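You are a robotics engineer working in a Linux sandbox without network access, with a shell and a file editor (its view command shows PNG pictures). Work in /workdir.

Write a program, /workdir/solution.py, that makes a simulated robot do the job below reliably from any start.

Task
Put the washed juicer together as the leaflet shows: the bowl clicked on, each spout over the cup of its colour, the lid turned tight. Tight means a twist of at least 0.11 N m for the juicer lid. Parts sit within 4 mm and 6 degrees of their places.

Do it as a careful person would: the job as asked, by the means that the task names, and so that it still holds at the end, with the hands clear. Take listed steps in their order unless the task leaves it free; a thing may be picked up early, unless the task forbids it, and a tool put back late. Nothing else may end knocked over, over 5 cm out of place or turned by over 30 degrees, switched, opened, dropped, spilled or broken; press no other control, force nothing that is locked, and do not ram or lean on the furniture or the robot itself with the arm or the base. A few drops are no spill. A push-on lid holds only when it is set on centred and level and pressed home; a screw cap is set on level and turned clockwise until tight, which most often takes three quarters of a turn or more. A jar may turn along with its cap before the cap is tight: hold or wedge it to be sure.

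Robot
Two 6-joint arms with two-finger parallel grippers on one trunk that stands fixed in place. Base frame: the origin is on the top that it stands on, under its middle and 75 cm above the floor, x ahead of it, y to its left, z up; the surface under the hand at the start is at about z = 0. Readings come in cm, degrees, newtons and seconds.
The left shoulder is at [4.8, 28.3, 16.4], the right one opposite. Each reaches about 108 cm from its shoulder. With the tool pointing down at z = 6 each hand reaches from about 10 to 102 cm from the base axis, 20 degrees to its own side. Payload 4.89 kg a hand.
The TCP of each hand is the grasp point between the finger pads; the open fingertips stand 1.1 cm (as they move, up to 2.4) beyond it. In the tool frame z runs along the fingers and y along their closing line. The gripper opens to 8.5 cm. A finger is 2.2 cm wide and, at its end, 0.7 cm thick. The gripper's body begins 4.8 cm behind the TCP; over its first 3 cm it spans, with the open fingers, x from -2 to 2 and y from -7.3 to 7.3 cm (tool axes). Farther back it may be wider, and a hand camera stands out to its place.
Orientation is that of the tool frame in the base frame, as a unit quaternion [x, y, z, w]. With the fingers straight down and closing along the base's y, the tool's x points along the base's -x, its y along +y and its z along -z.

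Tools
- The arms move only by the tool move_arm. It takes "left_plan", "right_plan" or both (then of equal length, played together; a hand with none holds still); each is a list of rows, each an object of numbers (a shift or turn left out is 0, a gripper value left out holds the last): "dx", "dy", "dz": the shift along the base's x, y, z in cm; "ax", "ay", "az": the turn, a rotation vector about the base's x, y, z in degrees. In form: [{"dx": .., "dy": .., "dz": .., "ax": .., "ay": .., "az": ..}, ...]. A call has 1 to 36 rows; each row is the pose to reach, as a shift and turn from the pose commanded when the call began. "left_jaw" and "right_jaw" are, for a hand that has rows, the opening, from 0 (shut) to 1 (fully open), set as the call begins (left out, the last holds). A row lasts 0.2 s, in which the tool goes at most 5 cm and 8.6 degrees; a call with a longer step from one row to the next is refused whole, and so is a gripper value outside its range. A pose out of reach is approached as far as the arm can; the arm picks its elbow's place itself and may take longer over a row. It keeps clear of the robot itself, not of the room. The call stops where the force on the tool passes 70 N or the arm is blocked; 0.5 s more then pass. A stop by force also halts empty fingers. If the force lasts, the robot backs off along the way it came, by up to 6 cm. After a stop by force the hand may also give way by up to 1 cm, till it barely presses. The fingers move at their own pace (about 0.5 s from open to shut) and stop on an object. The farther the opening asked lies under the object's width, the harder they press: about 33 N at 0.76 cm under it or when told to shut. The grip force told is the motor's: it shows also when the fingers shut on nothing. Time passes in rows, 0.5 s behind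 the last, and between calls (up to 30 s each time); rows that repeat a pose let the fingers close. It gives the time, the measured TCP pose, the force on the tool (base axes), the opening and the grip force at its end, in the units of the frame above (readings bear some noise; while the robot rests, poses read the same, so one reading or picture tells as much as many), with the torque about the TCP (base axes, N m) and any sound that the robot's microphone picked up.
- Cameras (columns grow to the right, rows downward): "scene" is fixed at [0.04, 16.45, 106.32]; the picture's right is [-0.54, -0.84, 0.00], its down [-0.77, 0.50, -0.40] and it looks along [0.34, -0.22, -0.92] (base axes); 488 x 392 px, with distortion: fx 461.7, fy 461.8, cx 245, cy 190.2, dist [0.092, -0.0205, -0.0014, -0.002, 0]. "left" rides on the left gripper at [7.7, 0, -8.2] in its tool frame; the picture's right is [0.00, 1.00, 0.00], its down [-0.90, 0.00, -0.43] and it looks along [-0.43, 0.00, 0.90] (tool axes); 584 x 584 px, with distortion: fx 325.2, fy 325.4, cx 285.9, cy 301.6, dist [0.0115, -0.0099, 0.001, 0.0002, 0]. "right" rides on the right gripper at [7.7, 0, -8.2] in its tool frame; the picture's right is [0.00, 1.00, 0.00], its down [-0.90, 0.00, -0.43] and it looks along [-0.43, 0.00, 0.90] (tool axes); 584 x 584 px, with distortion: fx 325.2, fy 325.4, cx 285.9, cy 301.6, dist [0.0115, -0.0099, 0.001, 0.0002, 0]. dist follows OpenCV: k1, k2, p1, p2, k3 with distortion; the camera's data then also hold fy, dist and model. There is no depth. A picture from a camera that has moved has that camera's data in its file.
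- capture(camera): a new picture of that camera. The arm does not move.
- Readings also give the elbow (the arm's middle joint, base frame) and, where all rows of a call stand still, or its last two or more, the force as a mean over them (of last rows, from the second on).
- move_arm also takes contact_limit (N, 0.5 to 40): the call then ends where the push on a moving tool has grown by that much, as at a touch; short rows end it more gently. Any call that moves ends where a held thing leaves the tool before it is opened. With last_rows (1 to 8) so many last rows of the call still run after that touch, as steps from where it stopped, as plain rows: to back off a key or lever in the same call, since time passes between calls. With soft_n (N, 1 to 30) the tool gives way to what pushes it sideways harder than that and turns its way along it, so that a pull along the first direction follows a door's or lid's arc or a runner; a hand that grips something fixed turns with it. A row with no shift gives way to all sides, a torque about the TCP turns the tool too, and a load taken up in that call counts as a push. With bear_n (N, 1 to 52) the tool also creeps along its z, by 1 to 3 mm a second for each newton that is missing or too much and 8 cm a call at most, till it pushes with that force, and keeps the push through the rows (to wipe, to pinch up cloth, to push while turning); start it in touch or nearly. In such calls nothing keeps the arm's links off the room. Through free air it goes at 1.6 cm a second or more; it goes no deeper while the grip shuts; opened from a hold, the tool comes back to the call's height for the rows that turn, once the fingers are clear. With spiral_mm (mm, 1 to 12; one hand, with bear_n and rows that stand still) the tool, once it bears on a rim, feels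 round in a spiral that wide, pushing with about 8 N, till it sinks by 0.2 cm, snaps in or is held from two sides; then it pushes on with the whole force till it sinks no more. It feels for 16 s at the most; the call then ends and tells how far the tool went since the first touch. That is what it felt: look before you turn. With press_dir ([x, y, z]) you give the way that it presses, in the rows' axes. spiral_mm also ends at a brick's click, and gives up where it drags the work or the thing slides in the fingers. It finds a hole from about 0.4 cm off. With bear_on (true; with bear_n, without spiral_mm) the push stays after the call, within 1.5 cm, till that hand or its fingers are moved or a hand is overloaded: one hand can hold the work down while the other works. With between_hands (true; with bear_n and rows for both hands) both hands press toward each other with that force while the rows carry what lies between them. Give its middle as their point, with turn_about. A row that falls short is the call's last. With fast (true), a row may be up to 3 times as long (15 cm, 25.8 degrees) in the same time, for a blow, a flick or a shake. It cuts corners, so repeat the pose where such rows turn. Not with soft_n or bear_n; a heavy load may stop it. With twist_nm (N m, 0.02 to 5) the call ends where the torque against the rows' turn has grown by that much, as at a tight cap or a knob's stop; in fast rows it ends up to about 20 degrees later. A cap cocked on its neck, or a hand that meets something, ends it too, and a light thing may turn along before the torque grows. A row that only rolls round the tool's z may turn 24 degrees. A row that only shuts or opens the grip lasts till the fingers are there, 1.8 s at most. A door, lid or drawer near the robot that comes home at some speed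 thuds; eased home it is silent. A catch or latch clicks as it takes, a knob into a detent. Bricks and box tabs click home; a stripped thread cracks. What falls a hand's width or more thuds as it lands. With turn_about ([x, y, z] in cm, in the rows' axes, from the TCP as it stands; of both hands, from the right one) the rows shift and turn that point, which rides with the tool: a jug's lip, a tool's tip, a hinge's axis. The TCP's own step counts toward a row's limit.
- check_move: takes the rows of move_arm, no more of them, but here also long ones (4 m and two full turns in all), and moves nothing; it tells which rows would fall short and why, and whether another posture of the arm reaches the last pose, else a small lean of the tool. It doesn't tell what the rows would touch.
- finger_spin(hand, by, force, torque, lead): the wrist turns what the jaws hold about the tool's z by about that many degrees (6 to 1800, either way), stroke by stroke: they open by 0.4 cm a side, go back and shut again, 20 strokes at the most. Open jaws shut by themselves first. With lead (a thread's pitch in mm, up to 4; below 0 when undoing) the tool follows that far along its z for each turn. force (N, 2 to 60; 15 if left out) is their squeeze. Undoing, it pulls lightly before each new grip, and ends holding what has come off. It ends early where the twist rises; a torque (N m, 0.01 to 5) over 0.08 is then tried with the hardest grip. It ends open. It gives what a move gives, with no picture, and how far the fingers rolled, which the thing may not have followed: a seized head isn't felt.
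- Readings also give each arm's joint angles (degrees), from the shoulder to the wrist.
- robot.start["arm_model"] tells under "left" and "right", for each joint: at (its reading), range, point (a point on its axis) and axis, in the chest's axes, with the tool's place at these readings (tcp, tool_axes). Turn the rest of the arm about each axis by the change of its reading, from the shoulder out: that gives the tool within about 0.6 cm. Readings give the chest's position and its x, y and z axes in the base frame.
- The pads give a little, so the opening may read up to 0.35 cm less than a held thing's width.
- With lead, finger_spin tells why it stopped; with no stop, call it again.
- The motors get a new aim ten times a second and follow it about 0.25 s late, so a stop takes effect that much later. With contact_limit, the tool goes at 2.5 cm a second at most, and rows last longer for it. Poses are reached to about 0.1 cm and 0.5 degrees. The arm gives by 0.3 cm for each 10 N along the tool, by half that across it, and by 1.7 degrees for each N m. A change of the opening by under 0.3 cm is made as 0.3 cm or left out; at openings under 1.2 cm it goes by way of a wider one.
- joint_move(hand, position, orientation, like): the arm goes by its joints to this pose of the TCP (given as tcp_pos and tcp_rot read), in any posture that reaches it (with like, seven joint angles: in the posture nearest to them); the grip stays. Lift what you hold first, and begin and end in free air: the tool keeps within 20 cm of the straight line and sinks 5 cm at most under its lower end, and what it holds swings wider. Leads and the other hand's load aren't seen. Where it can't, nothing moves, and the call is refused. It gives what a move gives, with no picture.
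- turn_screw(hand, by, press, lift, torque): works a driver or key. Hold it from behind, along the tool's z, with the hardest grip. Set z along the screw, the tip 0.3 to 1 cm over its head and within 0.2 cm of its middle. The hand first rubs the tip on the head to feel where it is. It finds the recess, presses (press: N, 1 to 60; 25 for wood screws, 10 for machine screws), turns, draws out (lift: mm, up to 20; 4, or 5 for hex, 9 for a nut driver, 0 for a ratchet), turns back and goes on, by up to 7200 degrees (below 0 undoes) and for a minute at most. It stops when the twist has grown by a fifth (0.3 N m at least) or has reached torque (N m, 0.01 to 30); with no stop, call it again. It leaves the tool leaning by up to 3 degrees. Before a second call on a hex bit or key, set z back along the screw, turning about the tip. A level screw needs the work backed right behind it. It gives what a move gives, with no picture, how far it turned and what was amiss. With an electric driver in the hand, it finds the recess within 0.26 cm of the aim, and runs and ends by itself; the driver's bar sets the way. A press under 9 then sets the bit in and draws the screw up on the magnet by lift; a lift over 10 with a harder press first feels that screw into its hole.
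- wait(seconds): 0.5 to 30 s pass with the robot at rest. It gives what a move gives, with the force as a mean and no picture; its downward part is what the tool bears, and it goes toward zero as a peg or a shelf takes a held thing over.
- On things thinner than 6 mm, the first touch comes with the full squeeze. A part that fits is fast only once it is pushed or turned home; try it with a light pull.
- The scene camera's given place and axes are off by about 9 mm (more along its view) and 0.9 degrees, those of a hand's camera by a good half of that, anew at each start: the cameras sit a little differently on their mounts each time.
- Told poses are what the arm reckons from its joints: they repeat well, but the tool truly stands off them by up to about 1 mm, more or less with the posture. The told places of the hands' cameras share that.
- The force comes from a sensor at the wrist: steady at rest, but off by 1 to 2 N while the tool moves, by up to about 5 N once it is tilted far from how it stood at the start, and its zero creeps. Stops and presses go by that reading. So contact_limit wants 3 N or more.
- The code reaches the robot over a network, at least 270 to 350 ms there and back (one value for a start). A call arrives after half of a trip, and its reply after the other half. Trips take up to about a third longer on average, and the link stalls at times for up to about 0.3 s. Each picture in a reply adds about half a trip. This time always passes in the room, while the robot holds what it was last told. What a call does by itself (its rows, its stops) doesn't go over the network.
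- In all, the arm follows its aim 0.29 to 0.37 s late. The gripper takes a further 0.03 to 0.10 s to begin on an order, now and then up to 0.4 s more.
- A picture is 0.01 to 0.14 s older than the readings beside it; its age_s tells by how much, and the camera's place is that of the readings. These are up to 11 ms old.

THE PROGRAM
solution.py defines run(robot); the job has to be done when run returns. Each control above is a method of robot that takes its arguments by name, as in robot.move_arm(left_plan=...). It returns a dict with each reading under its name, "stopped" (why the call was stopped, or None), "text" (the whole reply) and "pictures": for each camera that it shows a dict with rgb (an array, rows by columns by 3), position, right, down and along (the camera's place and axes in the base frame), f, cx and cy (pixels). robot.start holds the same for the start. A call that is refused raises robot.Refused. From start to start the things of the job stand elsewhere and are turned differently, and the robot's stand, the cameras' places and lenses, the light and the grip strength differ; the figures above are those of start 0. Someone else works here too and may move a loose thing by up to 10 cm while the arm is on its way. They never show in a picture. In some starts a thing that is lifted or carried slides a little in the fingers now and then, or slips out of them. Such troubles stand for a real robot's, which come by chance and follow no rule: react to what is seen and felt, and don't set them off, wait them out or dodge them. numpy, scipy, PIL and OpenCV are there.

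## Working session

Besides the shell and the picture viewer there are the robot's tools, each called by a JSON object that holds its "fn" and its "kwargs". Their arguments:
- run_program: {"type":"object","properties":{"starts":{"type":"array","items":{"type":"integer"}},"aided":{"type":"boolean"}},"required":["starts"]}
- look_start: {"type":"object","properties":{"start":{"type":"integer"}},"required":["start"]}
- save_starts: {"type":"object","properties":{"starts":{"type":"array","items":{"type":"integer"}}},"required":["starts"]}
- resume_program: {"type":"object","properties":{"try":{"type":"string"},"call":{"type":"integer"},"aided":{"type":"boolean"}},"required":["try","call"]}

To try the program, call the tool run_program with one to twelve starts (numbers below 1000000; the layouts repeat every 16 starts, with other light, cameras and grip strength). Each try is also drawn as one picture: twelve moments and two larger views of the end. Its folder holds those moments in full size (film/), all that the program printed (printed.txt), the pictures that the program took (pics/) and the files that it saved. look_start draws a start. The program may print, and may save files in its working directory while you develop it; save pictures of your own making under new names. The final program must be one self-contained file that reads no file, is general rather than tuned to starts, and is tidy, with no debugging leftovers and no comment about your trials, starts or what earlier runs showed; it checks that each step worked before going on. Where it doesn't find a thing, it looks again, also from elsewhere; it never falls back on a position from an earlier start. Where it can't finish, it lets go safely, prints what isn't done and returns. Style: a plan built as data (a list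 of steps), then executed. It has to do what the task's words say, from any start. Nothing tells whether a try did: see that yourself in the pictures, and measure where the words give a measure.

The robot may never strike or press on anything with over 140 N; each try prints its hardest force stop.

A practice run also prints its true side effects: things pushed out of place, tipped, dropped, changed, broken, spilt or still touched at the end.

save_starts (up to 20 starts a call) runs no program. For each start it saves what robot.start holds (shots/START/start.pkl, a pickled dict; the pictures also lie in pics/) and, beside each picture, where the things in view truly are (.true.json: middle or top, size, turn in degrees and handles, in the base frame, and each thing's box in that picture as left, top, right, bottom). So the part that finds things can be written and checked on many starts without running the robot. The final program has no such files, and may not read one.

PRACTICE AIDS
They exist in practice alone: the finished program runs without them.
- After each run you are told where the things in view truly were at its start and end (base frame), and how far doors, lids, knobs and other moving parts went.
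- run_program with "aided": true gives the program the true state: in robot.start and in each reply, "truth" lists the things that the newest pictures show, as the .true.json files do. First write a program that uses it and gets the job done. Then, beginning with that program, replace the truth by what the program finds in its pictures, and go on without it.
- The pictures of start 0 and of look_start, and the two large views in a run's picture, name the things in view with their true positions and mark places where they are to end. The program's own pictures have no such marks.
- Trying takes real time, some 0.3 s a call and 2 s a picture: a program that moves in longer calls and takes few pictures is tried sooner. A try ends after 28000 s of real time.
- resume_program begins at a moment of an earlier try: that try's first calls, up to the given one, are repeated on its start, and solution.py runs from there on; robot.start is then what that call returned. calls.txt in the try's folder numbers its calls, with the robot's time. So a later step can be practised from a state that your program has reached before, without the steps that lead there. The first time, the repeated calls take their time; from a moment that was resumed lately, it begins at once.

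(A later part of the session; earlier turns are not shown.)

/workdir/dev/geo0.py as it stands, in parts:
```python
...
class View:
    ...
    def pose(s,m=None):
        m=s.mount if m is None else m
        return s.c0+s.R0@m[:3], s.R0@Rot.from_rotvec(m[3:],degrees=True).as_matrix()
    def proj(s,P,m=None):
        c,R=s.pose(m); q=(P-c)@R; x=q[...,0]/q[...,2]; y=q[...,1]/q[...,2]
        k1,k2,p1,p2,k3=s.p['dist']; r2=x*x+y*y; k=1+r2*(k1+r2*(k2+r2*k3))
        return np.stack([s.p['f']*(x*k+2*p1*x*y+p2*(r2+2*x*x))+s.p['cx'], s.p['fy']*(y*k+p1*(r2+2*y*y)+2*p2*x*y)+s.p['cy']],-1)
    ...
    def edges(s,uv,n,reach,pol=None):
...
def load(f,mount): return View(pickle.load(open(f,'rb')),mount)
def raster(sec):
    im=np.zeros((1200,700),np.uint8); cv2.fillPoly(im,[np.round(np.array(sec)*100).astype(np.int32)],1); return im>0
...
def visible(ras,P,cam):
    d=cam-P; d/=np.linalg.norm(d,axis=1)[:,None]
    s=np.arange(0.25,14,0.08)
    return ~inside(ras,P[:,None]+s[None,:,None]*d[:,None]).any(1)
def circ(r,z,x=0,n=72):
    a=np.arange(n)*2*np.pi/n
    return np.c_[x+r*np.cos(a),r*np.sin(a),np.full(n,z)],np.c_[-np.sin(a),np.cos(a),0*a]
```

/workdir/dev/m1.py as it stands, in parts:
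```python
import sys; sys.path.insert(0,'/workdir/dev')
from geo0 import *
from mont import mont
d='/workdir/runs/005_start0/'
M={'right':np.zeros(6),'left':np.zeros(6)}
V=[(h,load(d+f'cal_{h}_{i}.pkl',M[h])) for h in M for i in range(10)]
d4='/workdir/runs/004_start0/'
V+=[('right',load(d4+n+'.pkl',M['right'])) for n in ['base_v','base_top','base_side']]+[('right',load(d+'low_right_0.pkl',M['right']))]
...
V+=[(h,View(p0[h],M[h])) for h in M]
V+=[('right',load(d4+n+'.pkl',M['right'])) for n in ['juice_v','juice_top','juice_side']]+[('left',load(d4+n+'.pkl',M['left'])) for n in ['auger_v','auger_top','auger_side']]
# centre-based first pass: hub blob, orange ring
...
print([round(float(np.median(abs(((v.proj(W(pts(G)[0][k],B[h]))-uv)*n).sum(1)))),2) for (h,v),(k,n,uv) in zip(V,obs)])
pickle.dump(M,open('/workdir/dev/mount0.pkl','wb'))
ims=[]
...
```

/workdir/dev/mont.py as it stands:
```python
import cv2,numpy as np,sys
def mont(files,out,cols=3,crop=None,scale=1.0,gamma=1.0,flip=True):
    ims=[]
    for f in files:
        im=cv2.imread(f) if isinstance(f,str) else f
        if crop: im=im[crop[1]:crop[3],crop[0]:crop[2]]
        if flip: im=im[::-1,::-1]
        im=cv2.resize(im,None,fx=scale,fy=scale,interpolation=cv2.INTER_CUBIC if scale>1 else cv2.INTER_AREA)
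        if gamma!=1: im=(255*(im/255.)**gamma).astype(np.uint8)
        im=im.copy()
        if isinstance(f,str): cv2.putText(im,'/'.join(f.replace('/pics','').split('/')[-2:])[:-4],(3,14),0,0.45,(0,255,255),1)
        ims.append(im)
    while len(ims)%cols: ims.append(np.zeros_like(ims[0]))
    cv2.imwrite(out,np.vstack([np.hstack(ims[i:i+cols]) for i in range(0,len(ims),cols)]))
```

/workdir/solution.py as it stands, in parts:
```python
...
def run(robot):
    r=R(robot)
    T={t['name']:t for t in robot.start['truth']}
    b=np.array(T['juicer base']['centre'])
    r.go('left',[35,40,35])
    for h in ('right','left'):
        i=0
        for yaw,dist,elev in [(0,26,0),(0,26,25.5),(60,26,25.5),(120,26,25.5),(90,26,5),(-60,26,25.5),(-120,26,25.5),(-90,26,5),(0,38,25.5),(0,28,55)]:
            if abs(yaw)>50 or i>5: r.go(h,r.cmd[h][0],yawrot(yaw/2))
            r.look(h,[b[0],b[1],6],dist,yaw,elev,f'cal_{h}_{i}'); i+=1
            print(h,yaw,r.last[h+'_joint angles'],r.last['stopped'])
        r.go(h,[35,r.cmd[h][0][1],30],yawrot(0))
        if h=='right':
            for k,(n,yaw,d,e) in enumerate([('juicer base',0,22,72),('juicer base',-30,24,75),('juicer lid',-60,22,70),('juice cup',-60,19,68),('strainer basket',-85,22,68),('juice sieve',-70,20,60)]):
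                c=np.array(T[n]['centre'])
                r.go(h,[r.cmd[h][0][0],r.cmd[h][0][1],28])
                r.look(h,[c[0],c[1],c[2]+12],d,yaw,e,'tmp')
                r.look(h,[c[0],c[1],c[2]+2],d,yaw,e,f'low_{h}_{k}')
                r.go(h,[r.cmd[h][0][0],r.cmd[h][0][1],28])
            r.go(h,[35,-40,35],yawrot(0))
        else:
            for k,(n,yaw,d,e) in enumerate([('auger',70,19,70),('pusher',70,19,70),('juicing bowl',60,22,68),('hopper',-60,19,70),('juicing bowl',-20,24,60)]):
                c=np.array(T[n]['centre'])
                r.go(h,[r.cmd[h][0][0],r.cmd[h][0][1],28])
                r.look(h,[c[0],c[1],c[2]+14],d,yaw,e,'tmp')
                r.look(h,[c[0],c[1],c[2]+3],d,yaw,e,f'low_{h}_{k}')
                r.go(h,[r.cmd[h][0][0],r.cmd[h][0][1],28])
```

View /workdir/pics/m0.png

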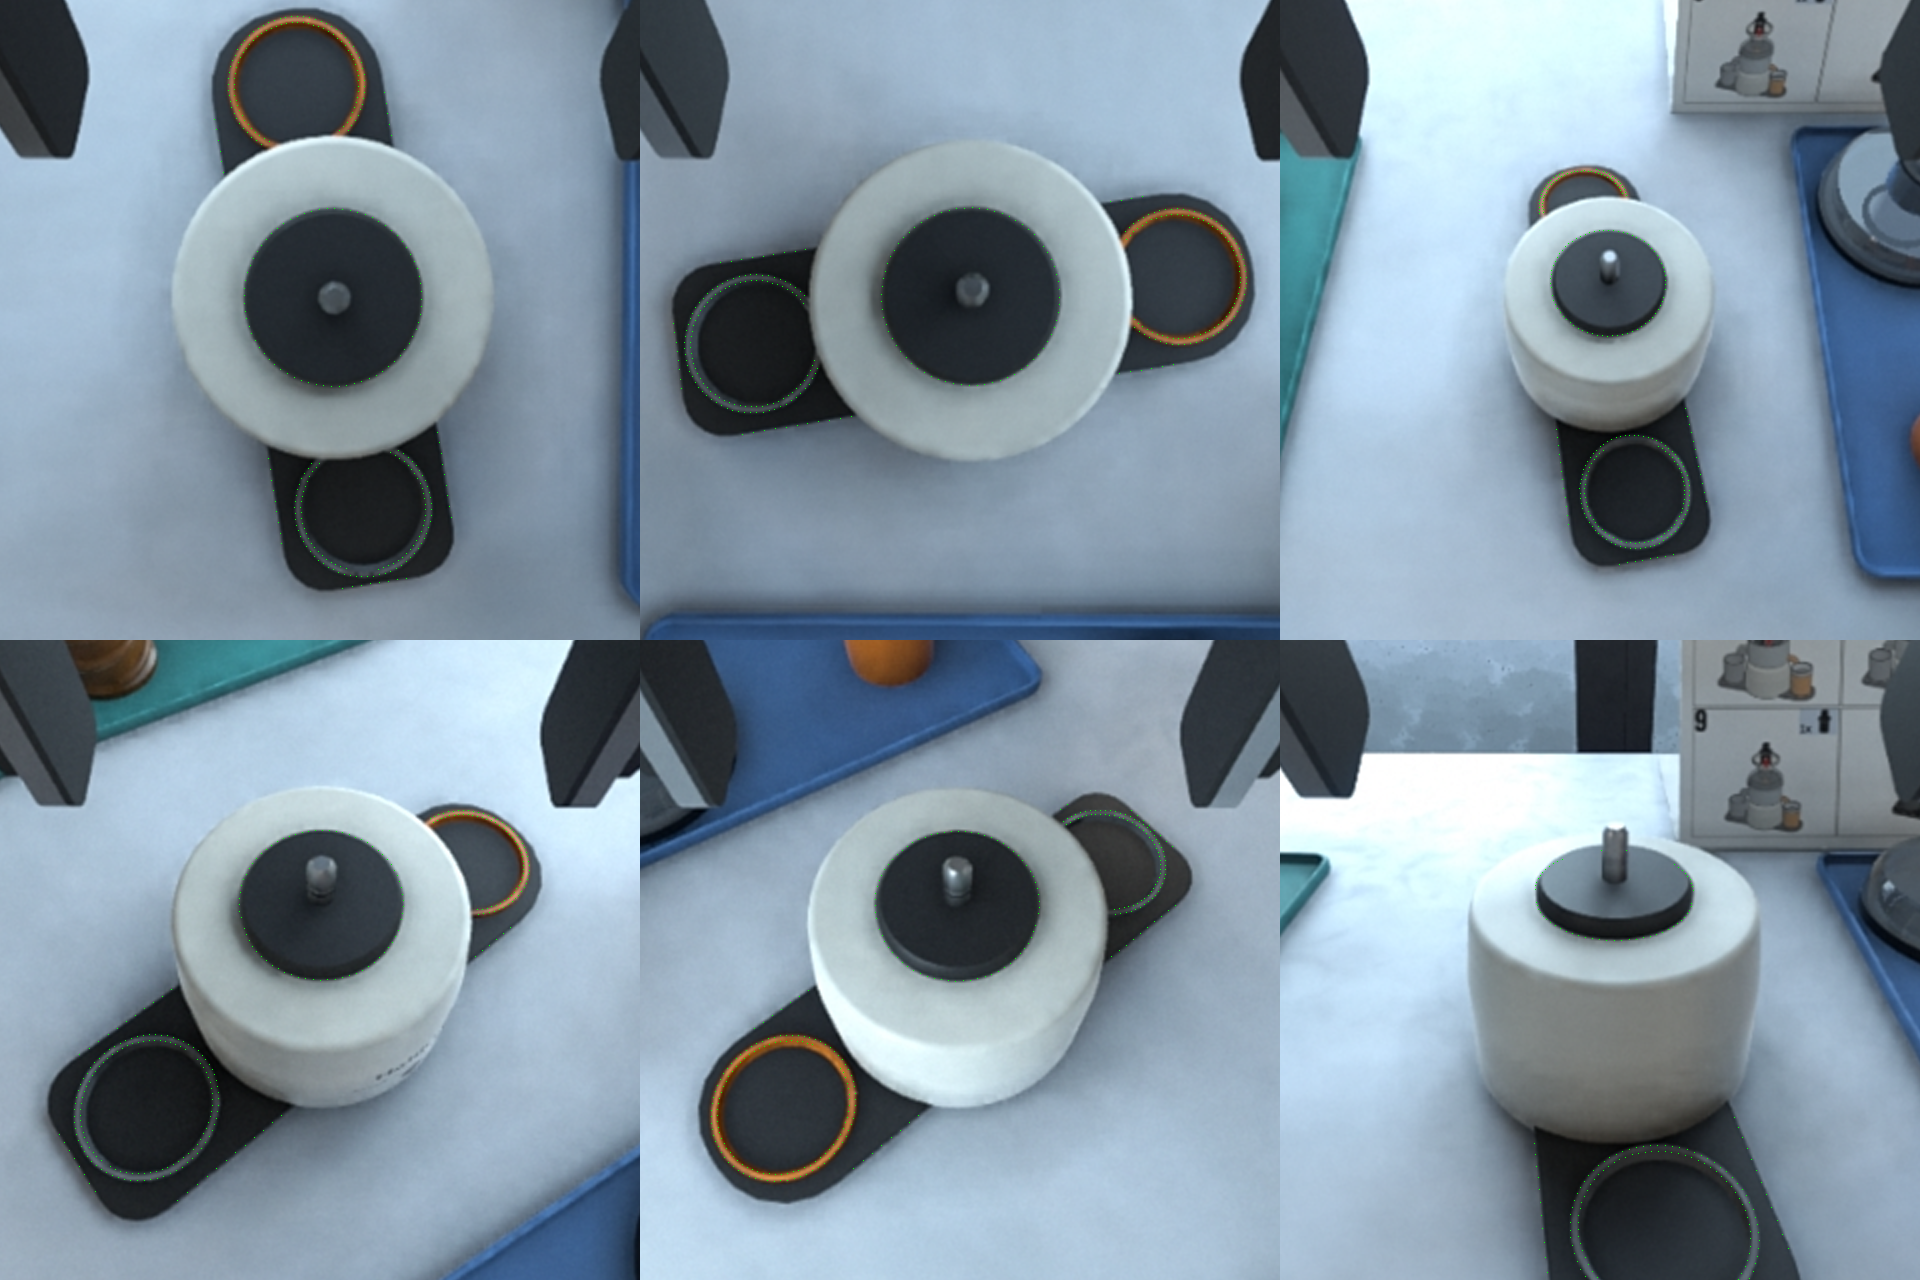

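```bash
cd /workdir; cat > dev/m2.py <<'EOF'
import sys,glob; sys.path.insert(0,'/workdir/dev')
from geo0 import *
from mont import mont
M=pickle.load(open('/workdir/dev/mount0.pkl','rb'))
d4='/workdir/runs/004_start0/'; d5='/workdir/runs/005_start0/'
def vs(h,n4,n5): return [load(d4+n+'.pkl',M[h]) for n in n4]+[load(d5+n+'.pkl',M[h]) for n in n5]
def tri(k): return [k+'_top',k+'_v',k+'_side']
P={
'juice':((26.4,-24.6),vs('right',tri('juice'),['low_right_3']),[(0,0),(2.55,0,1),(2.9,6,1),(2.7,6,1),(2.35,.3,1),(0,.3)]),
'pulp':((45.8,-39.1),vs('right',tri('pulp')+['sieve_side'],['low_right_2','low_right_5']),[(0,0),(2.55,0,1),(2.9,6,1),(2.7,6,1),(2.35,.3,1),(0,.3)]),
'sieve':((36.6,-37.6),vs('right',tri('sieve')+['pulp_side','pulp_top'],['low_right_5']),[(0,0),(2.45,0,1),(2.45,.9),(2.95,.9,1),(2.95,2,1),(2.6,2,1),(1.95,.3,1),(0,.3)]),
'strainer':((24.3,-38.7),vs('right',tri('basket'),['low_right_4']),[(3.1,0,1),(3.4,0,1),(4.95,6.1,1),(4.95,7.3,1),(4.55,7.3,1),(4.55,6.1)]),
'lid':((43.1,-24.8),vs('right',tri('lid'),['low_right_2']),[(5.7,0),(6.1,0,1),(6.1,.7,1),(5.5,2.6,1),(2.1,2.9,1),(2.1,5.6),(2.5,5.6,1),(2.5,6,1),(2.1,6,1),(2.1,7.5,1),(1.85,7.5,1),(1.85,2.6),(5.3,2.3)]),
'bowl':((43.7,27.6),vs('left',tri('bowl')+['auger_side'],['low_left_2','low_left_4']),[(.65,0),(5.6,0,1),(5.6,7.5,1),(5.2,7.5,1),(5.2,1),(3.95,1,1),(3.95,1.5,1),(3.55,1.5,1),(3.55,1,1),(.65,1,1)]),
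'auger':((32.4,20.7),vs('left',tri('auger')+['pusher_side','pusher_top'],['low_left_0']),[(0,0),(3,0,1),(3,.4,1),(1.7,5.2,1),(.8,5.6,1),(.8,7.4,1),(0,7.4)]),
'pusher':((23.4,22.5),vs('left',tri('pusher')+['auger_side','auger_top'],['low_left_1']),[(0,0),(1.6,0,1),(1.6,4.8),(2.25,4.8,1),(2.25,5.2,1),(1.25,5.2,1),(1.25,7.9,1),(0,8)]),
'hopper':((30.3,32.1),vs('left',tri('hopper')+['pusher_side'],['low_left_0','low_left_1']),[(2.2,0,1),(2.5,0,1),(2.5,1.2),(4.55,2.6,1),(4.55,3.3,1),(4.25,3.3,1),(4.25,2.7),(2.2,1.3,1)]),
}
out=[]
for name in sys.argv[1:]:
    xy,V,sec=P[name]; fl=[i for i,s in enumerate(sec) if len(s)>2]; S=np.array([s[:2] for s in sec],float); S0=S.copy(); xy=np.array(xy,float); xy0=xy.copy()
    def pts(S,xy):
        L=[circ(*S[i]) for i in fl]; return np.vstack([l[0] for l in L]),np.vstack([l[1] for l in L]),np.r_[xy,0.4]
    for reach in [4,3,2.5,2,2,1.5,1.5]:
        Q,T,o=pts(S,xy); ras=raster(S.clip(0)); obs=[]
        for v in V:
            vis=visible(ras,Q,v.pose()[0]-o)
            uv=v.proj(Q+o); t=v.proj(Q+o+0.01*T)-uv; t/=np.linalg.norm(t,axis=1)[:,None]; n=np.c_[-t[:,1],t[:,0]]
            k=np.where(vis)[0]; off,g=v.edges(uv[k],n[k],reach); ok=g>0.012
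            obs.append((k[ok],n[k][ok],(uv[k]+off[:,None]*n[k])[ok]))
        def un(x):
            s=S.copy(); s[fl]=x[2:].reshape(-1,2); return s,x[:2]
        def res(x):
            s,c=un(x); Q,T,o=pts(s,c)
            return np.concatenate([((v.proj(Q[k]+o)-uv)*n).sum(1) for v,(k,n,uv) in zip(V,obs)]+[((s-S0)*3).ravel()])
        r=least_squares(res,np.r_[xy,S[fl].ravel()],loss='soft_l1' if reach>2.4 else 'cauchy',f_scale=.5); S,xy=un(r.x)
    print(name,(xy-xy0).round(2),np.median(abs(r.fun)).round(2),[(round(float(a),2),round(float(b),2))+((int(sum(((k//72)==fl.index(i)).sum() for k,_,_ in obs)),) if i in fl else ()) for i,(a,b) in enumerate(S)])
    Q,T,o=pts(S,xy)
    for j in (0,2,-1 if name not in('hopper','bowl') else -2):
        v=V[j]; k=obs[j][0]; c=v.proj(o+[0,0,S[:,1].max()/2]); hw=int(max(S[:,0].max(),S[:,1].max()*.6)*1.25*325/np.linalg.norm(v.pose()[0]-o-[0,0,S[:,1].max()*.7])); sc=200/hw
        A=np.array([[sc,0,200-sc*c[0]],[0,sc,200-sc*c[1]]])
        im=cv2.warpAffine((255*(v.rgb[:,:,::-1]/255.)**.7).astype(np.uint8),A,(400,400),flags=cv2.INTER_CUBIC)
        for q in v.proj(Q[k]+o)@A[:,:2].T+A[:,2]: cv2.circle(im,(int(round(q[0])),int(round(q[1]))),1,(0,255,0),-1)
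        out.append(im)
mont(out,'/workdir/pics/m0.png',cols=3 if len(out)<10 else 6,scale=1 if len(out)<10 else .83)
EOF
time python3 dev/m2.py juice pulp sieve strainer lid bowl auger pusher hopper
```

```text
juice [-0.06 -0.1 ] 0.18 [(0.0, 0.0), (2.56, 0.06, 195), (2.67, 6.02, 284), (2.67, 6.02, 284), (2.54, 0.04, 177), (0.0, 0.3)]
pulp [-0.09 -0.09] 0.28 [(0.0, 0.0), (2.53, -0.04, 126), (2.88, 6.09, 332), (2.67, 6.0, 391), (2.39, 0.36, 154), (0.0, 0.3)]
sieve [-0.08 -0.07] 0.19 [(0.0, 0.0), (1.98, -0.59, 30), (2.45, 0.9), (2.92, 0.84, 95), (2.96, 1.99, 432), (2.62, 1.98, 419), (1.87, 0.3, 361), (0.0, 0.3)]
strainer [-0.06 -0.06] 0.18 [(3.26, 0.04, 185), (3.66, 0.05, 28), (4.94, 6.11, 38), (4.91, 7.29, 286), (4.5, 7.31, 275), (4.55, 6.1)]
lid [-0.06 -0.04] 0.47 [(5.7, 0.0), (6.17, 0.15, 71), (6.07, 0.62, 136), (5.46, 2.75, 199), (2.15, 2.77, 53), (2.1, 5.6), (2.6, 5.8, 144), (2.6, 6.01, 149), (2.06, 5.9, 87), (2.02, 7.54, 208), (1.92, 7.54, 228), (1.85, 2.6), (5.3, 2.3)]
bowl [ 0.02 -0.03] 0.18 [(0.65, 0.0), (5.35, -0.09, 57), (5.51, 7.47, 357), (5.19, 7.45, 383), (5.2, 1.0), (4.5, 0.5, 132), (3.85, 1.34, 199), (3.85, 1.34, 199), (3.65, 0.82, 185), (0.68, 1.3, 216)]
auger [-0.01 -0.15] 0.26 [(0.0, 0.0), (3.02, -0.04, 90), (3.05, 0.45, 245), (1.71, 5.17, 359), (0.87, 5.34, 161), (0.8, 7.35, 398), (0.0, 7.4)]
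pusher [ 0.05 -0.05] 0.29 [(0.0, 0.0), (1.7, 0.15, 144), (1.6, 4.8), (2.21, 4.74, 144), (2.2, 5.16, 344), (1.2, 5.18, 142), (1.28, 7.83, 348), (0.0, 8.0)]
hopper [-0.02 -0.15] 0.25 [(2.33, 0.15, 163), (2.88, -0.04, 89), (2.5, 1.2), (4.5, 2.35, 100), (4.57, 3.24, 390), (4.22, 3.27, 366), (4.25, 2.7), (2.27, 1.25, 295)]
real	0m4.628s
user	0m8.250s
sys	0m0.279s
```

View /workdir/pics/m0.png

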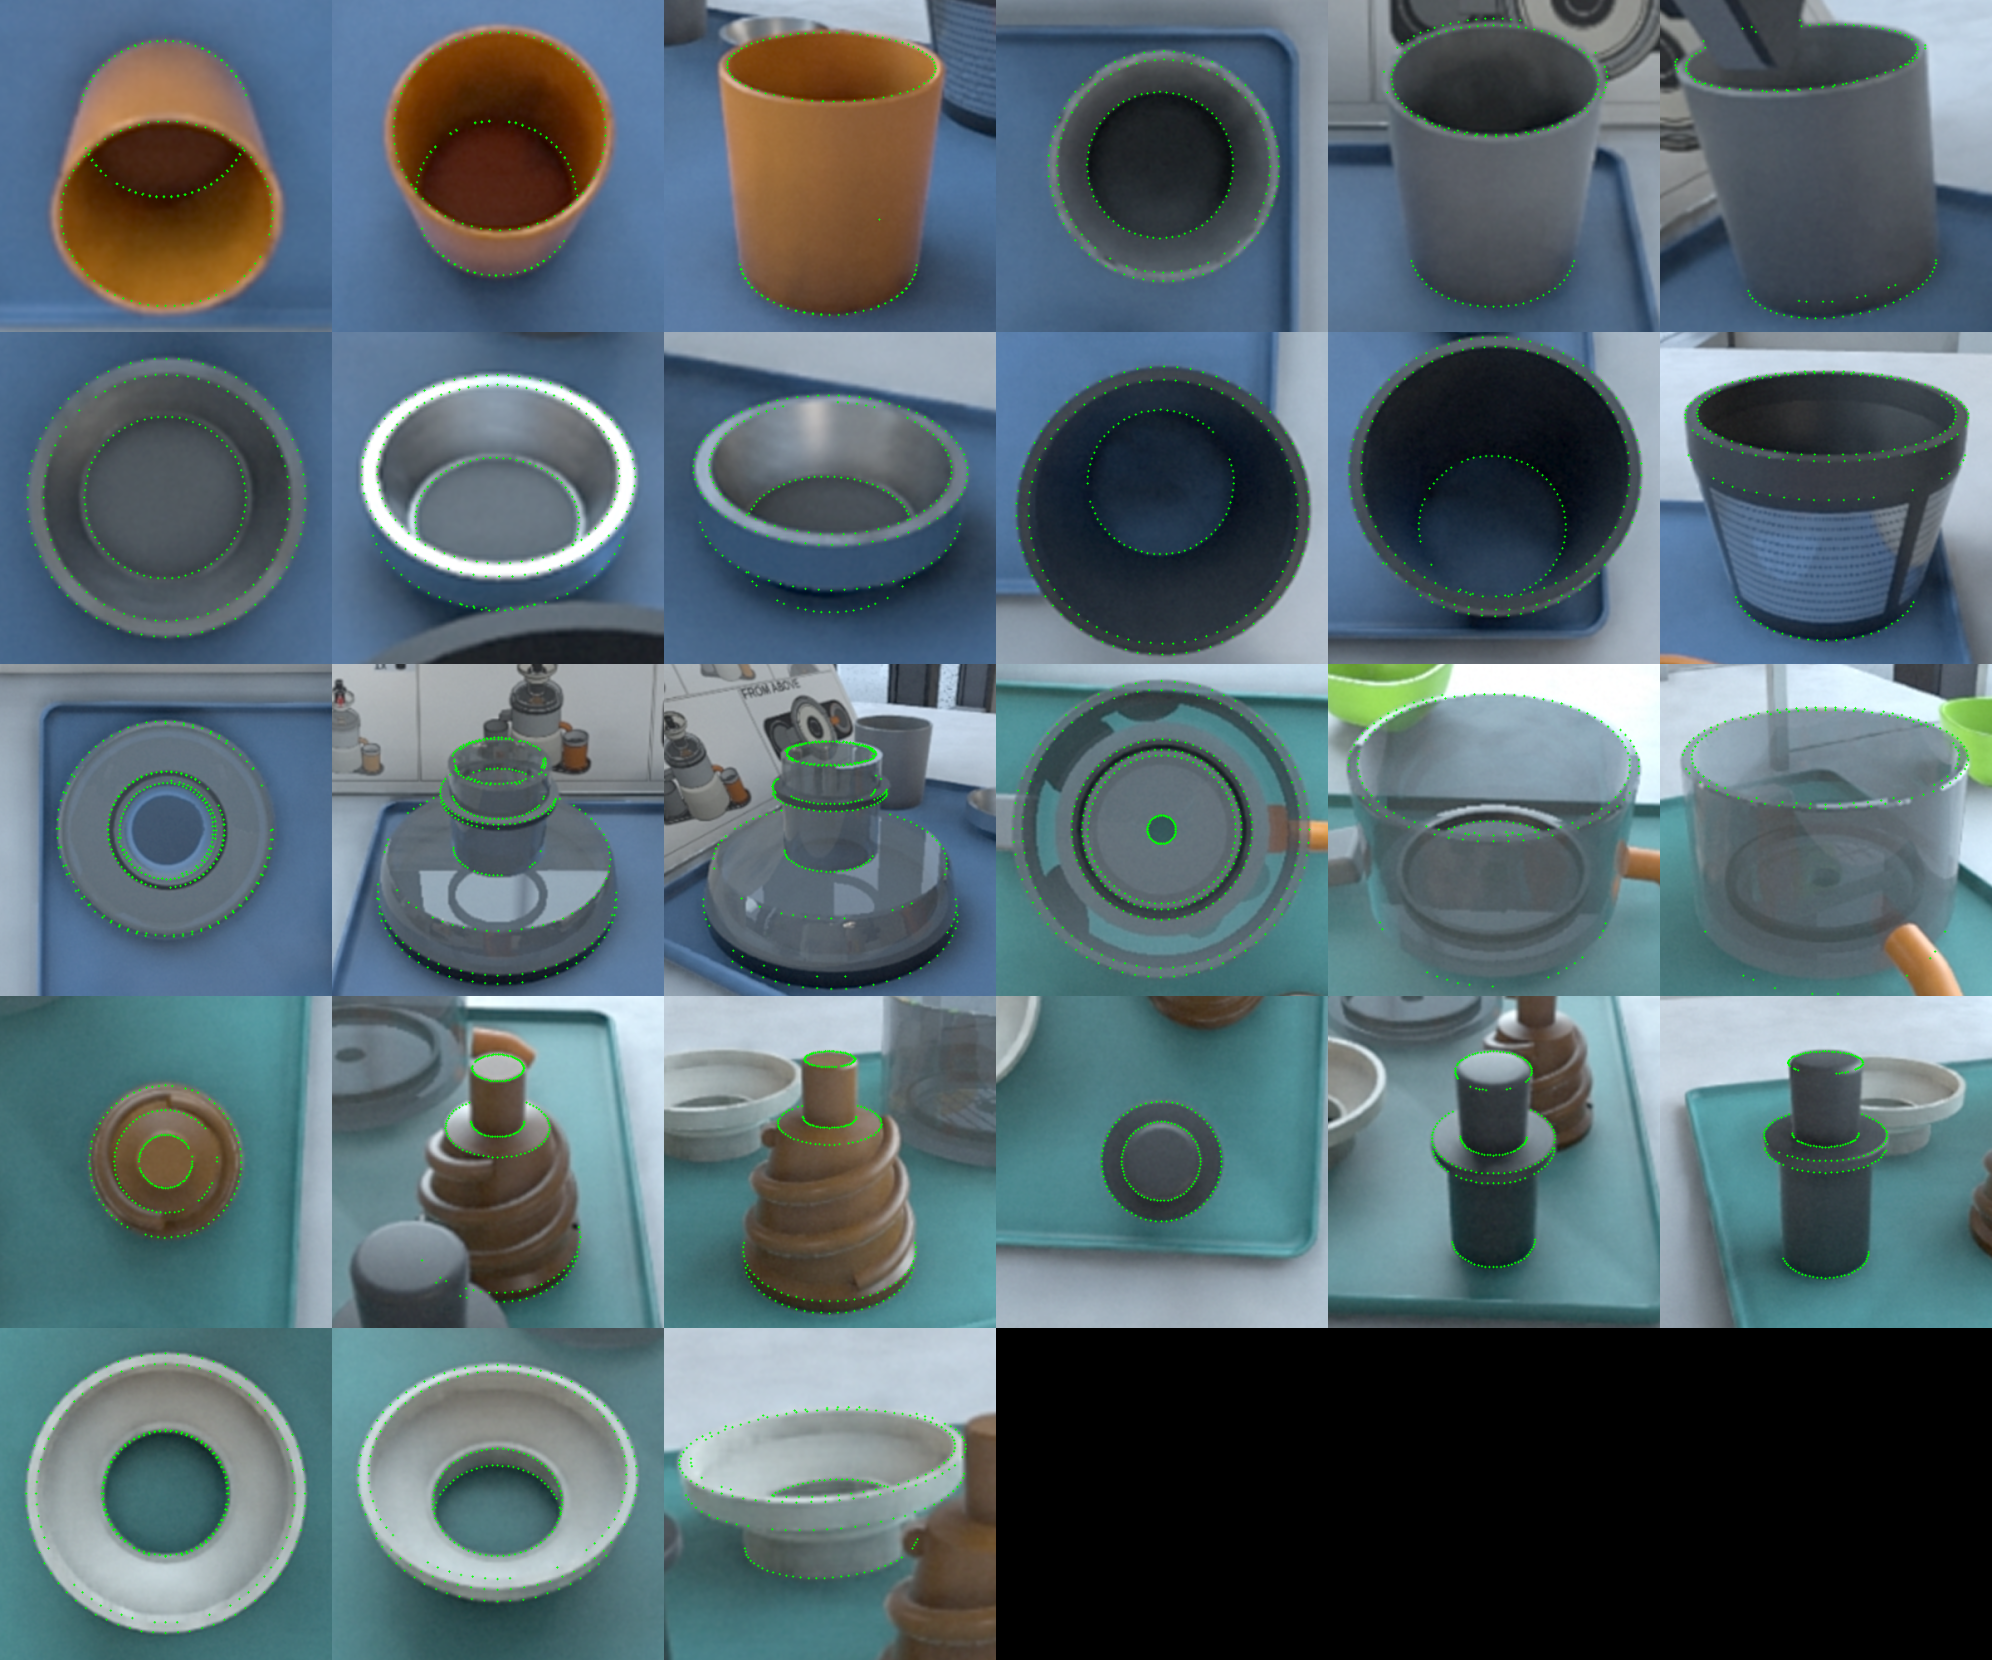

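```bash
cd /workdir; cat > dev/lib1.py <<'EOF'
import numpy as np, pickle, cv2, time
from scipy.spatial.transform import Rotation as Rot
DOWN = Rot.from_quat([0,1,0,0])
def down(yaw): return Rot.from_euler('z',yaw,degrees=True)*DOWN
def tip(w): return 2.4-5.715*(1-np.sqrt(1-(w/11.43-0.105)**2))
def wrap(a): return (a+180)%360-180
def unit(a): return np.array([np.cos(np.radians(a)),np.sin(np.radians(a))])
STD=('clock','left_','right_','chest','right joints','left joints')
class A:
    def __init__(s,robot,h): s.r=robot; s.h=h; s.last=robot.start
    def __getitem__(s,k): return s.last[f'{s.h}_{k}']
    @property
    def pos(s): return np.array(s['tcp_pos'])
    @property
    def rot(s): return Rot.from_quat(s['tcp_rot'])
    @property
    def yaw(s):
        x=-s.rot.apply([1,0,0]); return np.degrees(np.arctan2(x[1],x[0]))
    def log(s,tag):
        extra=[l for l in s.last['text'].split('\n') if not l.startswith(STD)]
        tilt=np.degrees(np.arccos(min(1,-s.rot.apply([0,0,1])[2])))
        print(f"{s.last['clock']:.1f} {tag} {s.h[0]} p={s['tcp_pos']} yaw={s.yaw:.1f} t={tilt:.1f} F={s['force']} T={s['torque']} w={s['gripper_width']} g={s['grip_force']}",*extra,flush=True)
    def rows(s,rows,jaw=None,tag='',**kw):
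        a={s.h+'_plan':[dict(zip(['dx','dy','dz','ax','ay','az'],map(float,r))) for r in rows]}
        if jaw is not None: a[s.h+'_jaw']=float(np.clip(jaw/8.5,0,1))
        s.last=s.r.move_arm(**a,**kw); s.log(tag); return s.last
    def go(s,*way,jaw=None,step=3.5,tag='go',hold=0,**kw):
        p0,y0=s.pos,s.yaw; r0=s.rot; rows=[]; p,y=p0,y0
        for w in way:
            q=np.array(w[:3],float); yq=w[3] if len(w)>3 else y
            n=int(max(1,np.ceil(np.linalg.norm(q-p)/step),np.ceil(abs(yq-y)/7.5)))
            for i in range(1,n+1):
                f=i/n; rows.append(np.r_[p+(q-p)*f-p0,(down(y+(yq-y)*f)*r0.inv()).as_rotvec(degrees=True)])
            p,y=q,yq
        return s.rows(rows+[rows[-1]]*hold,jaw,tag,**kw)
    def jaw(s,w,tag='jaw'): return s.rows([np.zeros(6)],w,tag)
    def cap(s,name,show=()):
        r=s.r.capture(camera=s.h); p=r['pictures'][s.h]
        pickle.dump(dict(p,truth=r.get('truth'),tcp=s['tcp_pos'],rot=s['tcp_rot'],w=s['gripper_width'],hand=s.h),open(f'{name}.pkl','wb'))
        cv2.imwrite(f'{name}.png',p['rgb'][:,:,::-1])
        T={t['name']:t for t in r.get('truth') or []}
        for n in show:
            if n in T: print('   truth',name,n,T[n]['centre'],'yaw',T[n]['yaw'],'tilt',T[n]['tilt'],T[n]['foot_top_z'])
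        return T
EOF
cat > solution.py <<'EOF'
import sys; sys.path.insert(0,'/workdir/dev')
from lib1 import *
# name, hand, height, grip radius(0 = across), grip width, grip depth, seat z, entry depth
STEPS=[('pulp cup','right',6,0,5.8,2.2,0.55,1.0),('juice cup','right',6,0,5.8,2.2,0.55,1.0),('juice sieve','right',2,0,5.9,1.0,5.7,1.3),
('juicing bowl','left',7.5,5.37,.35,2.6,8.0,3.5),('strainer basket','right',7.3,4.72,.42,1.0,8.9,7.2),('auger','left',7.4,0,1.6,1.8,8.9,7.8),
('juicer lid','right',7.5,0,4.2,1.35,14.6,2.4),('hopper','left',3.3,4.39,.33,.6,20.5,2.2),('pusher','left',8,0,2.5,2.3,17.3,7)]
OFF={'right':np.array([-.06,-.08]),'left':np.array([.02,-.08])}
BASE={'right':np.array([33.40,-4.10]),'left':np.array([33.49,-4.04])}; BY=9.4
def run(robot):
    arms={h:A(robot,h) for h in ('left','right')}
    T={t['name']:t for t in robot.start['truth']}
    arms['left'].go([32,32,30]); t0=time.time()
    for k,(n,h,H,gr,gw,gd,seat,entry) in enumerate(STEPS):
        print('=====',n,round(time.time()-t0)); a=arms[h]; key=f'{k}'+n.split()[0][:4]; sg=1 if h=='left' else -1
        c=np.array(T[n]['centre'][:2])+OFF[h]
        a.go([*a.pos[:2],max(a.pos[2],20)],[c[0]+4,c[1],max(a.pos[2],20),0],[c[0]+4,c[1],17],jaw=8.5)
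        T.update(a.cap(key+'_look',[n])); c=np.array(T[n]['centre'][:2])+OFF[h]; z0=T[n]['foot_top_z'][0]
        tgt=BASE[h]+{'pulp cup':-9.79,'juice cup':9.79,'juice sieve':9.79}.get(n,0)*unit(BY)
        y1=0; y2=BY if k<3 else 0
        if n=='juicing bowl': d=wrap(BY-T[n]['yaw']); y1,y2=-d/2,d/2
        if n=='juicer lid': y2=0
        g=c+sg*gr*unit(y1+90); dz=H-gd+tip(gw); op=min(8.5,gw+2.4) if gr==0 else (2.6 if n!='hopper' else 1.5)
        a.go([*g,z0+H+3.5,y1],jaw=op)
        a.go([*g,z0+dz,y1],step=1,contact_limit=8,tag='down')
        a.jaw(0,'shut')
        a.go([*g,z0+dz+2],[*g,z0+dz+4],tag='lift')
        a.cap(key+'_held',[n])
        g2=tgt+sg*gr*unit(y2+90); zs=seat+dz; zc=max(z0+dz+9,zs+entry+1.5,dz+12.5)
        a.go([*g,zc],[*g2,zc,y2],[*g2,zs+entry,y2],tag='carry')
        a.go([*g2,zs+entry,y2],tag='fine')
        a.cap(key+'_hover',[n])
        if entry>3: a.go([*g2,zs+2.6,y2],step=.5,contact_limit=5,tag='in1')
        a.go([*g2,zs-.6,y2],step=.15,contact_limit=4,tag='in2')
        a.cap(key+'_in',[n,'juicer base'])
        if n=='juicing bowl':
            for f in (12,22,32):
                a.rows([np.zeros(6)]*6,tag=f'bear{f}',bear_n=f); a.cap(key+f'_bear{f}',[n,'juicer base'])
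        if n=='juicer lid':
            a.rows([np.zeros(6)]*3,tag='bear',bear_n=5); a.cap(key+'_bear',[n])
            a.last=robot.finger_spin(hand=h,by=180,force=30,torque=0.16,lead=3); a.log('spin'); a.cap(key+'_spin1',[n,'juicing bowl','juicer base'])
            a.last=robot.finger_spin(hand=h,by=540,force=30,torque=0.16,lead=3); a.log('spin'); a.cap(key+'_spin2',[n,'juicing bowl','juicer base'])
            print(a.last['text'])
        a.jaw(gw+1.2,'open')
        p=a.pos; zt=seat+H
        a.go([*p[:2],zt+4],[*(tgt+4*unit(a.yaw)),max(zt+9,17)],tag='up')
        a.go([*a.pos],jaw=8.5)
        a.cap(key+'_done',[n,'juicer base'])
        if k==8 or STEPS[k+1][1]!=h: a.go([*a.pos[:2],max(a.pos[2],28)],[32,sg*32,max(a.pos[2],28),0],tag='park')
    a.go([25,15,36,0]); a.cap('end',list(T))
EOF
```

```text
(no output)
```

{"fn": "run_program", "kwargs": {"starts": [0], "aided": true}}

```text
start 0: the program ran to its end; ended at 340 s after 169 calls; force stops 0; side effects: none; picture: runs/006_start0/film.png
truly, at the start (base frame, cm): juicer base middle [33.4, -3.9, 5.5], turned 9.0 degrees; juice cup middle [26.4, -24.6, 3.4], turned 61.0 degrees; pulp cup middle [45.8, -39.1, 3.4], turned -90.0 degrees; juice sieve middle [36.6, -37.6, 1.4], turned -90.0 degrees; hopper middle [30.3, 32.1, 2.1], turned -15.0 degrees; strainer basket middle [24.3, -38.7, 4.1], turned 40.0 degrees; auger middle [32.4, 20.7, 4.1], turned -93.0 degrees; pusher middle [23.4, 22.5, 4.4], turned -93.0 degrees; juicing bowl middle [43.7, 27.6, 4.2], turned -93.0 degrees; juicer lid middle [43.1, -24.8, 4.2], turned -90.0 degrees; square bowl middle [54.1, 52.7, 17.1], turned -78.0 degrees; square bowl middle [62.8, 35.2, 2.2], turned -113.0 degrees; teal tray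 middle [35.2, 28.0, 0.6], turned -93.0 degrees; juicer leaflet middle [61.8, -29.7, 13.3], turned -90.0 degrees; wire rack middle [59.2, 59.9, 8.6], turned -90.0 degrees; blue tray middle [34.8, -30.6, 0.6], turned -90.0 degrees
truly, at the end (base frame, cm): juicer base middle [33.5, -4.0, 5.5], turned 9.0 degrees; juice cup middle [43.1, -2.5, 3.7], turned 70.0 degrees; pulp cup middle [23.8, -5.7, 3.7], turned -80.0 degrees; juice sieve middle [43.1, -2.5, 6.8], turned -81.0 degrees; hopper middle [33.5, -3.9, 22.6], turned -15.0 degrees; strainer basket middle [24.3, -38.7, 4.1], turned 40.0 degrees; auger middle [33.5, -3.9, 13.2], turned 79.0 degrees; pusher middle [31.8, 23.8, 4.4], turned -93.0 degrees; juicing bowl middle [33.4, -3.9, 11.9], turned -177.0 degrees; juicer lid middle [33.5, -3.9, 18.6], turned -90.0 degrees; blue tray middle [34.8, -30.6, 0.6], turned -90.0 degrees; juicer leaflet middle [61.8, -29.7, 13.3], turned -90.0 degrees; teal tray middle [35.2, 28.0, 0.6], turned -93.0 degrees
g=0.1
311.9 shut l p=[23.46, 22.39, 8.47] yaw=0.1 t=0.3 F=[0.7, 0.1, 0.2] T=[-0.02, 0.1, 0.01] w=0.0 g=26.7
313.3 lift l p=[23.35, 22.45, 12.43] yaw=0.1 t=0.1 F=[0.7, -0.1, -0.1] T=[0.02, 0.1, -0.01] w=0.0 g=26.2
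   truth 8push_held pusher [31.8, 23.8, 4.4] yaw -93.0 tilt 0 [0.4, 8.4]
318.1 carry l p=[33.5, -4.1, 32.35] yaw=-0.3 t=0.3 F=[0.1, 0.9, 0.7] T=[-0.13, 0.02, 0.01] w=0.0 g=26.6
319.2 fine l p=[33.5, -4.07, 32.36] yaw=0.2 t=0.2 F=[0.8, 0.3, 0.4] T=[-0.04, 0.11, 0.02] w=0.0 g=26.2
   truth 8push_hover pusher [31.8, 23.8, 4.4] yaw -93.0 tilt 0 [0.4, 8.4]
322.4 in1 l p=[33.54, -3.98, 28.02] yaw=-0.2 t=0.3 F=[0.6, 0.9, 0.7] T=[-0.14, 0.09, 0.02] w=0.0 g=26.3
327.7 in2 l p=[33.52, -4.04, 24.73] yaw=0.2 t=0.2 F=[0.0, 0.1, 0.2] T=[-0.01, -0.01, 0.0] w=0.0 g=25.6
   truth 8push_in pusher [31.8, 23.8, 4.4] yaw -93.0 tilt 0 [0.4, 8.4]
   truth 8push_in juicer base [33.5, -4.0, 5.5] yaw 9.0 tilt 0 [0.0, 11.0]
329.4 open l p=[33.51, -4.04, 24.73] yaw=0.2 t=0.2 F=[0.4, 0.0, 0.3] T=[0.0, 0.05, 0.01] w=3.69 g=0.0
331.2 up l p=[37.42, -4.01, 34.35] yaw=0.2 t=0.2 F=[0.2, 0.4, 0.0] T=[-0.06, 0.04, 0.01] w=3.69 g=0.1
333.0 go l p=[37.42, -4.0, 34.32] yaw=0.2 t=0.3 F=[0.2, 0.0, -0.3] T=[-0.01, 0.05, -0.01] w=8.53 g=0.1
   truth 8push_done pusher [31.8, 23.8, 4.4] yaw -93.0 tilt 0 [0.4, 8.4]
   truth 8push_done juicer base [33.5, -4.0, 5.5] yaw 9.0 tilt 0 [0.0, 11.0]
337.1 park l p=[31.98, 31.92, 34.26] yaw=-0.3 t=0.3 F=[1.3, 0.2, -0.1] T=[-0.02, 0.2, 0.0] w=8.53 g=0.2
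339.2 go l p=[25.0, 15.02, 35.99] yaw=0.2 t=0.6 F=[0.8, 0.7, 0.0] T=[-0.11, 0.13, -0.01] w=8.53 g=0.0
   truth end juicer base [33.5, -4.0, 5.5] yaw 9.0 tilt 0 [0.0, 11.0]
   truth end juice cup [43.1, -2.5, 3.7] yaw 70.0 tilt 0 [0.7, 6.7]
   truth end pulp cup [23.8, -5.7, 3.7] yaw -80.0 tilt 0 [0.7, 6.7]
   truth end juice sieve [43.1, -2.5, 6.8] yaw -81.0 tilt 0 [5.8, 7.8]
   truth end hopper [33.5, -3.9, 22.6] yaw -15.0 tilt 0 [21.0, 24.3]
   truth end strainer basket [24.3, -38.7, 4.1] yaw 40.0 tilt 0 [0.4, 7.7]
   truth end auger [33.5, -3.9, 13.2] yaw 79.0 tilt 0 [9.5, 16.9]
   truth end pusher [31.8, 23.8, 4.4] yaw -93.0 tilt 0 [0.4, 8.4]
   truth end juicing bowl [33.4, -3.9, 11.9] yaw -177.0 tilt 0 [8.1, 15.6]
   truth end juicer lid [33.5, -3.9, 18.6] yaw -90.0 tilt 0 [14.8, 22.3]
   truth end teal tray [35.2, 28.0, 0.6] yaw -93.0 tilt 0 [0.0, 1.1]
   truth end juicer leaflet [61.8, -29.7, 13.3] yaw -90.0 tilt 0 [0.0, 26.5]
   truth end blue tray [34.8, -30.6, 0.6] yaw -90.0 tilt 0 [0.0, 1.1]
```

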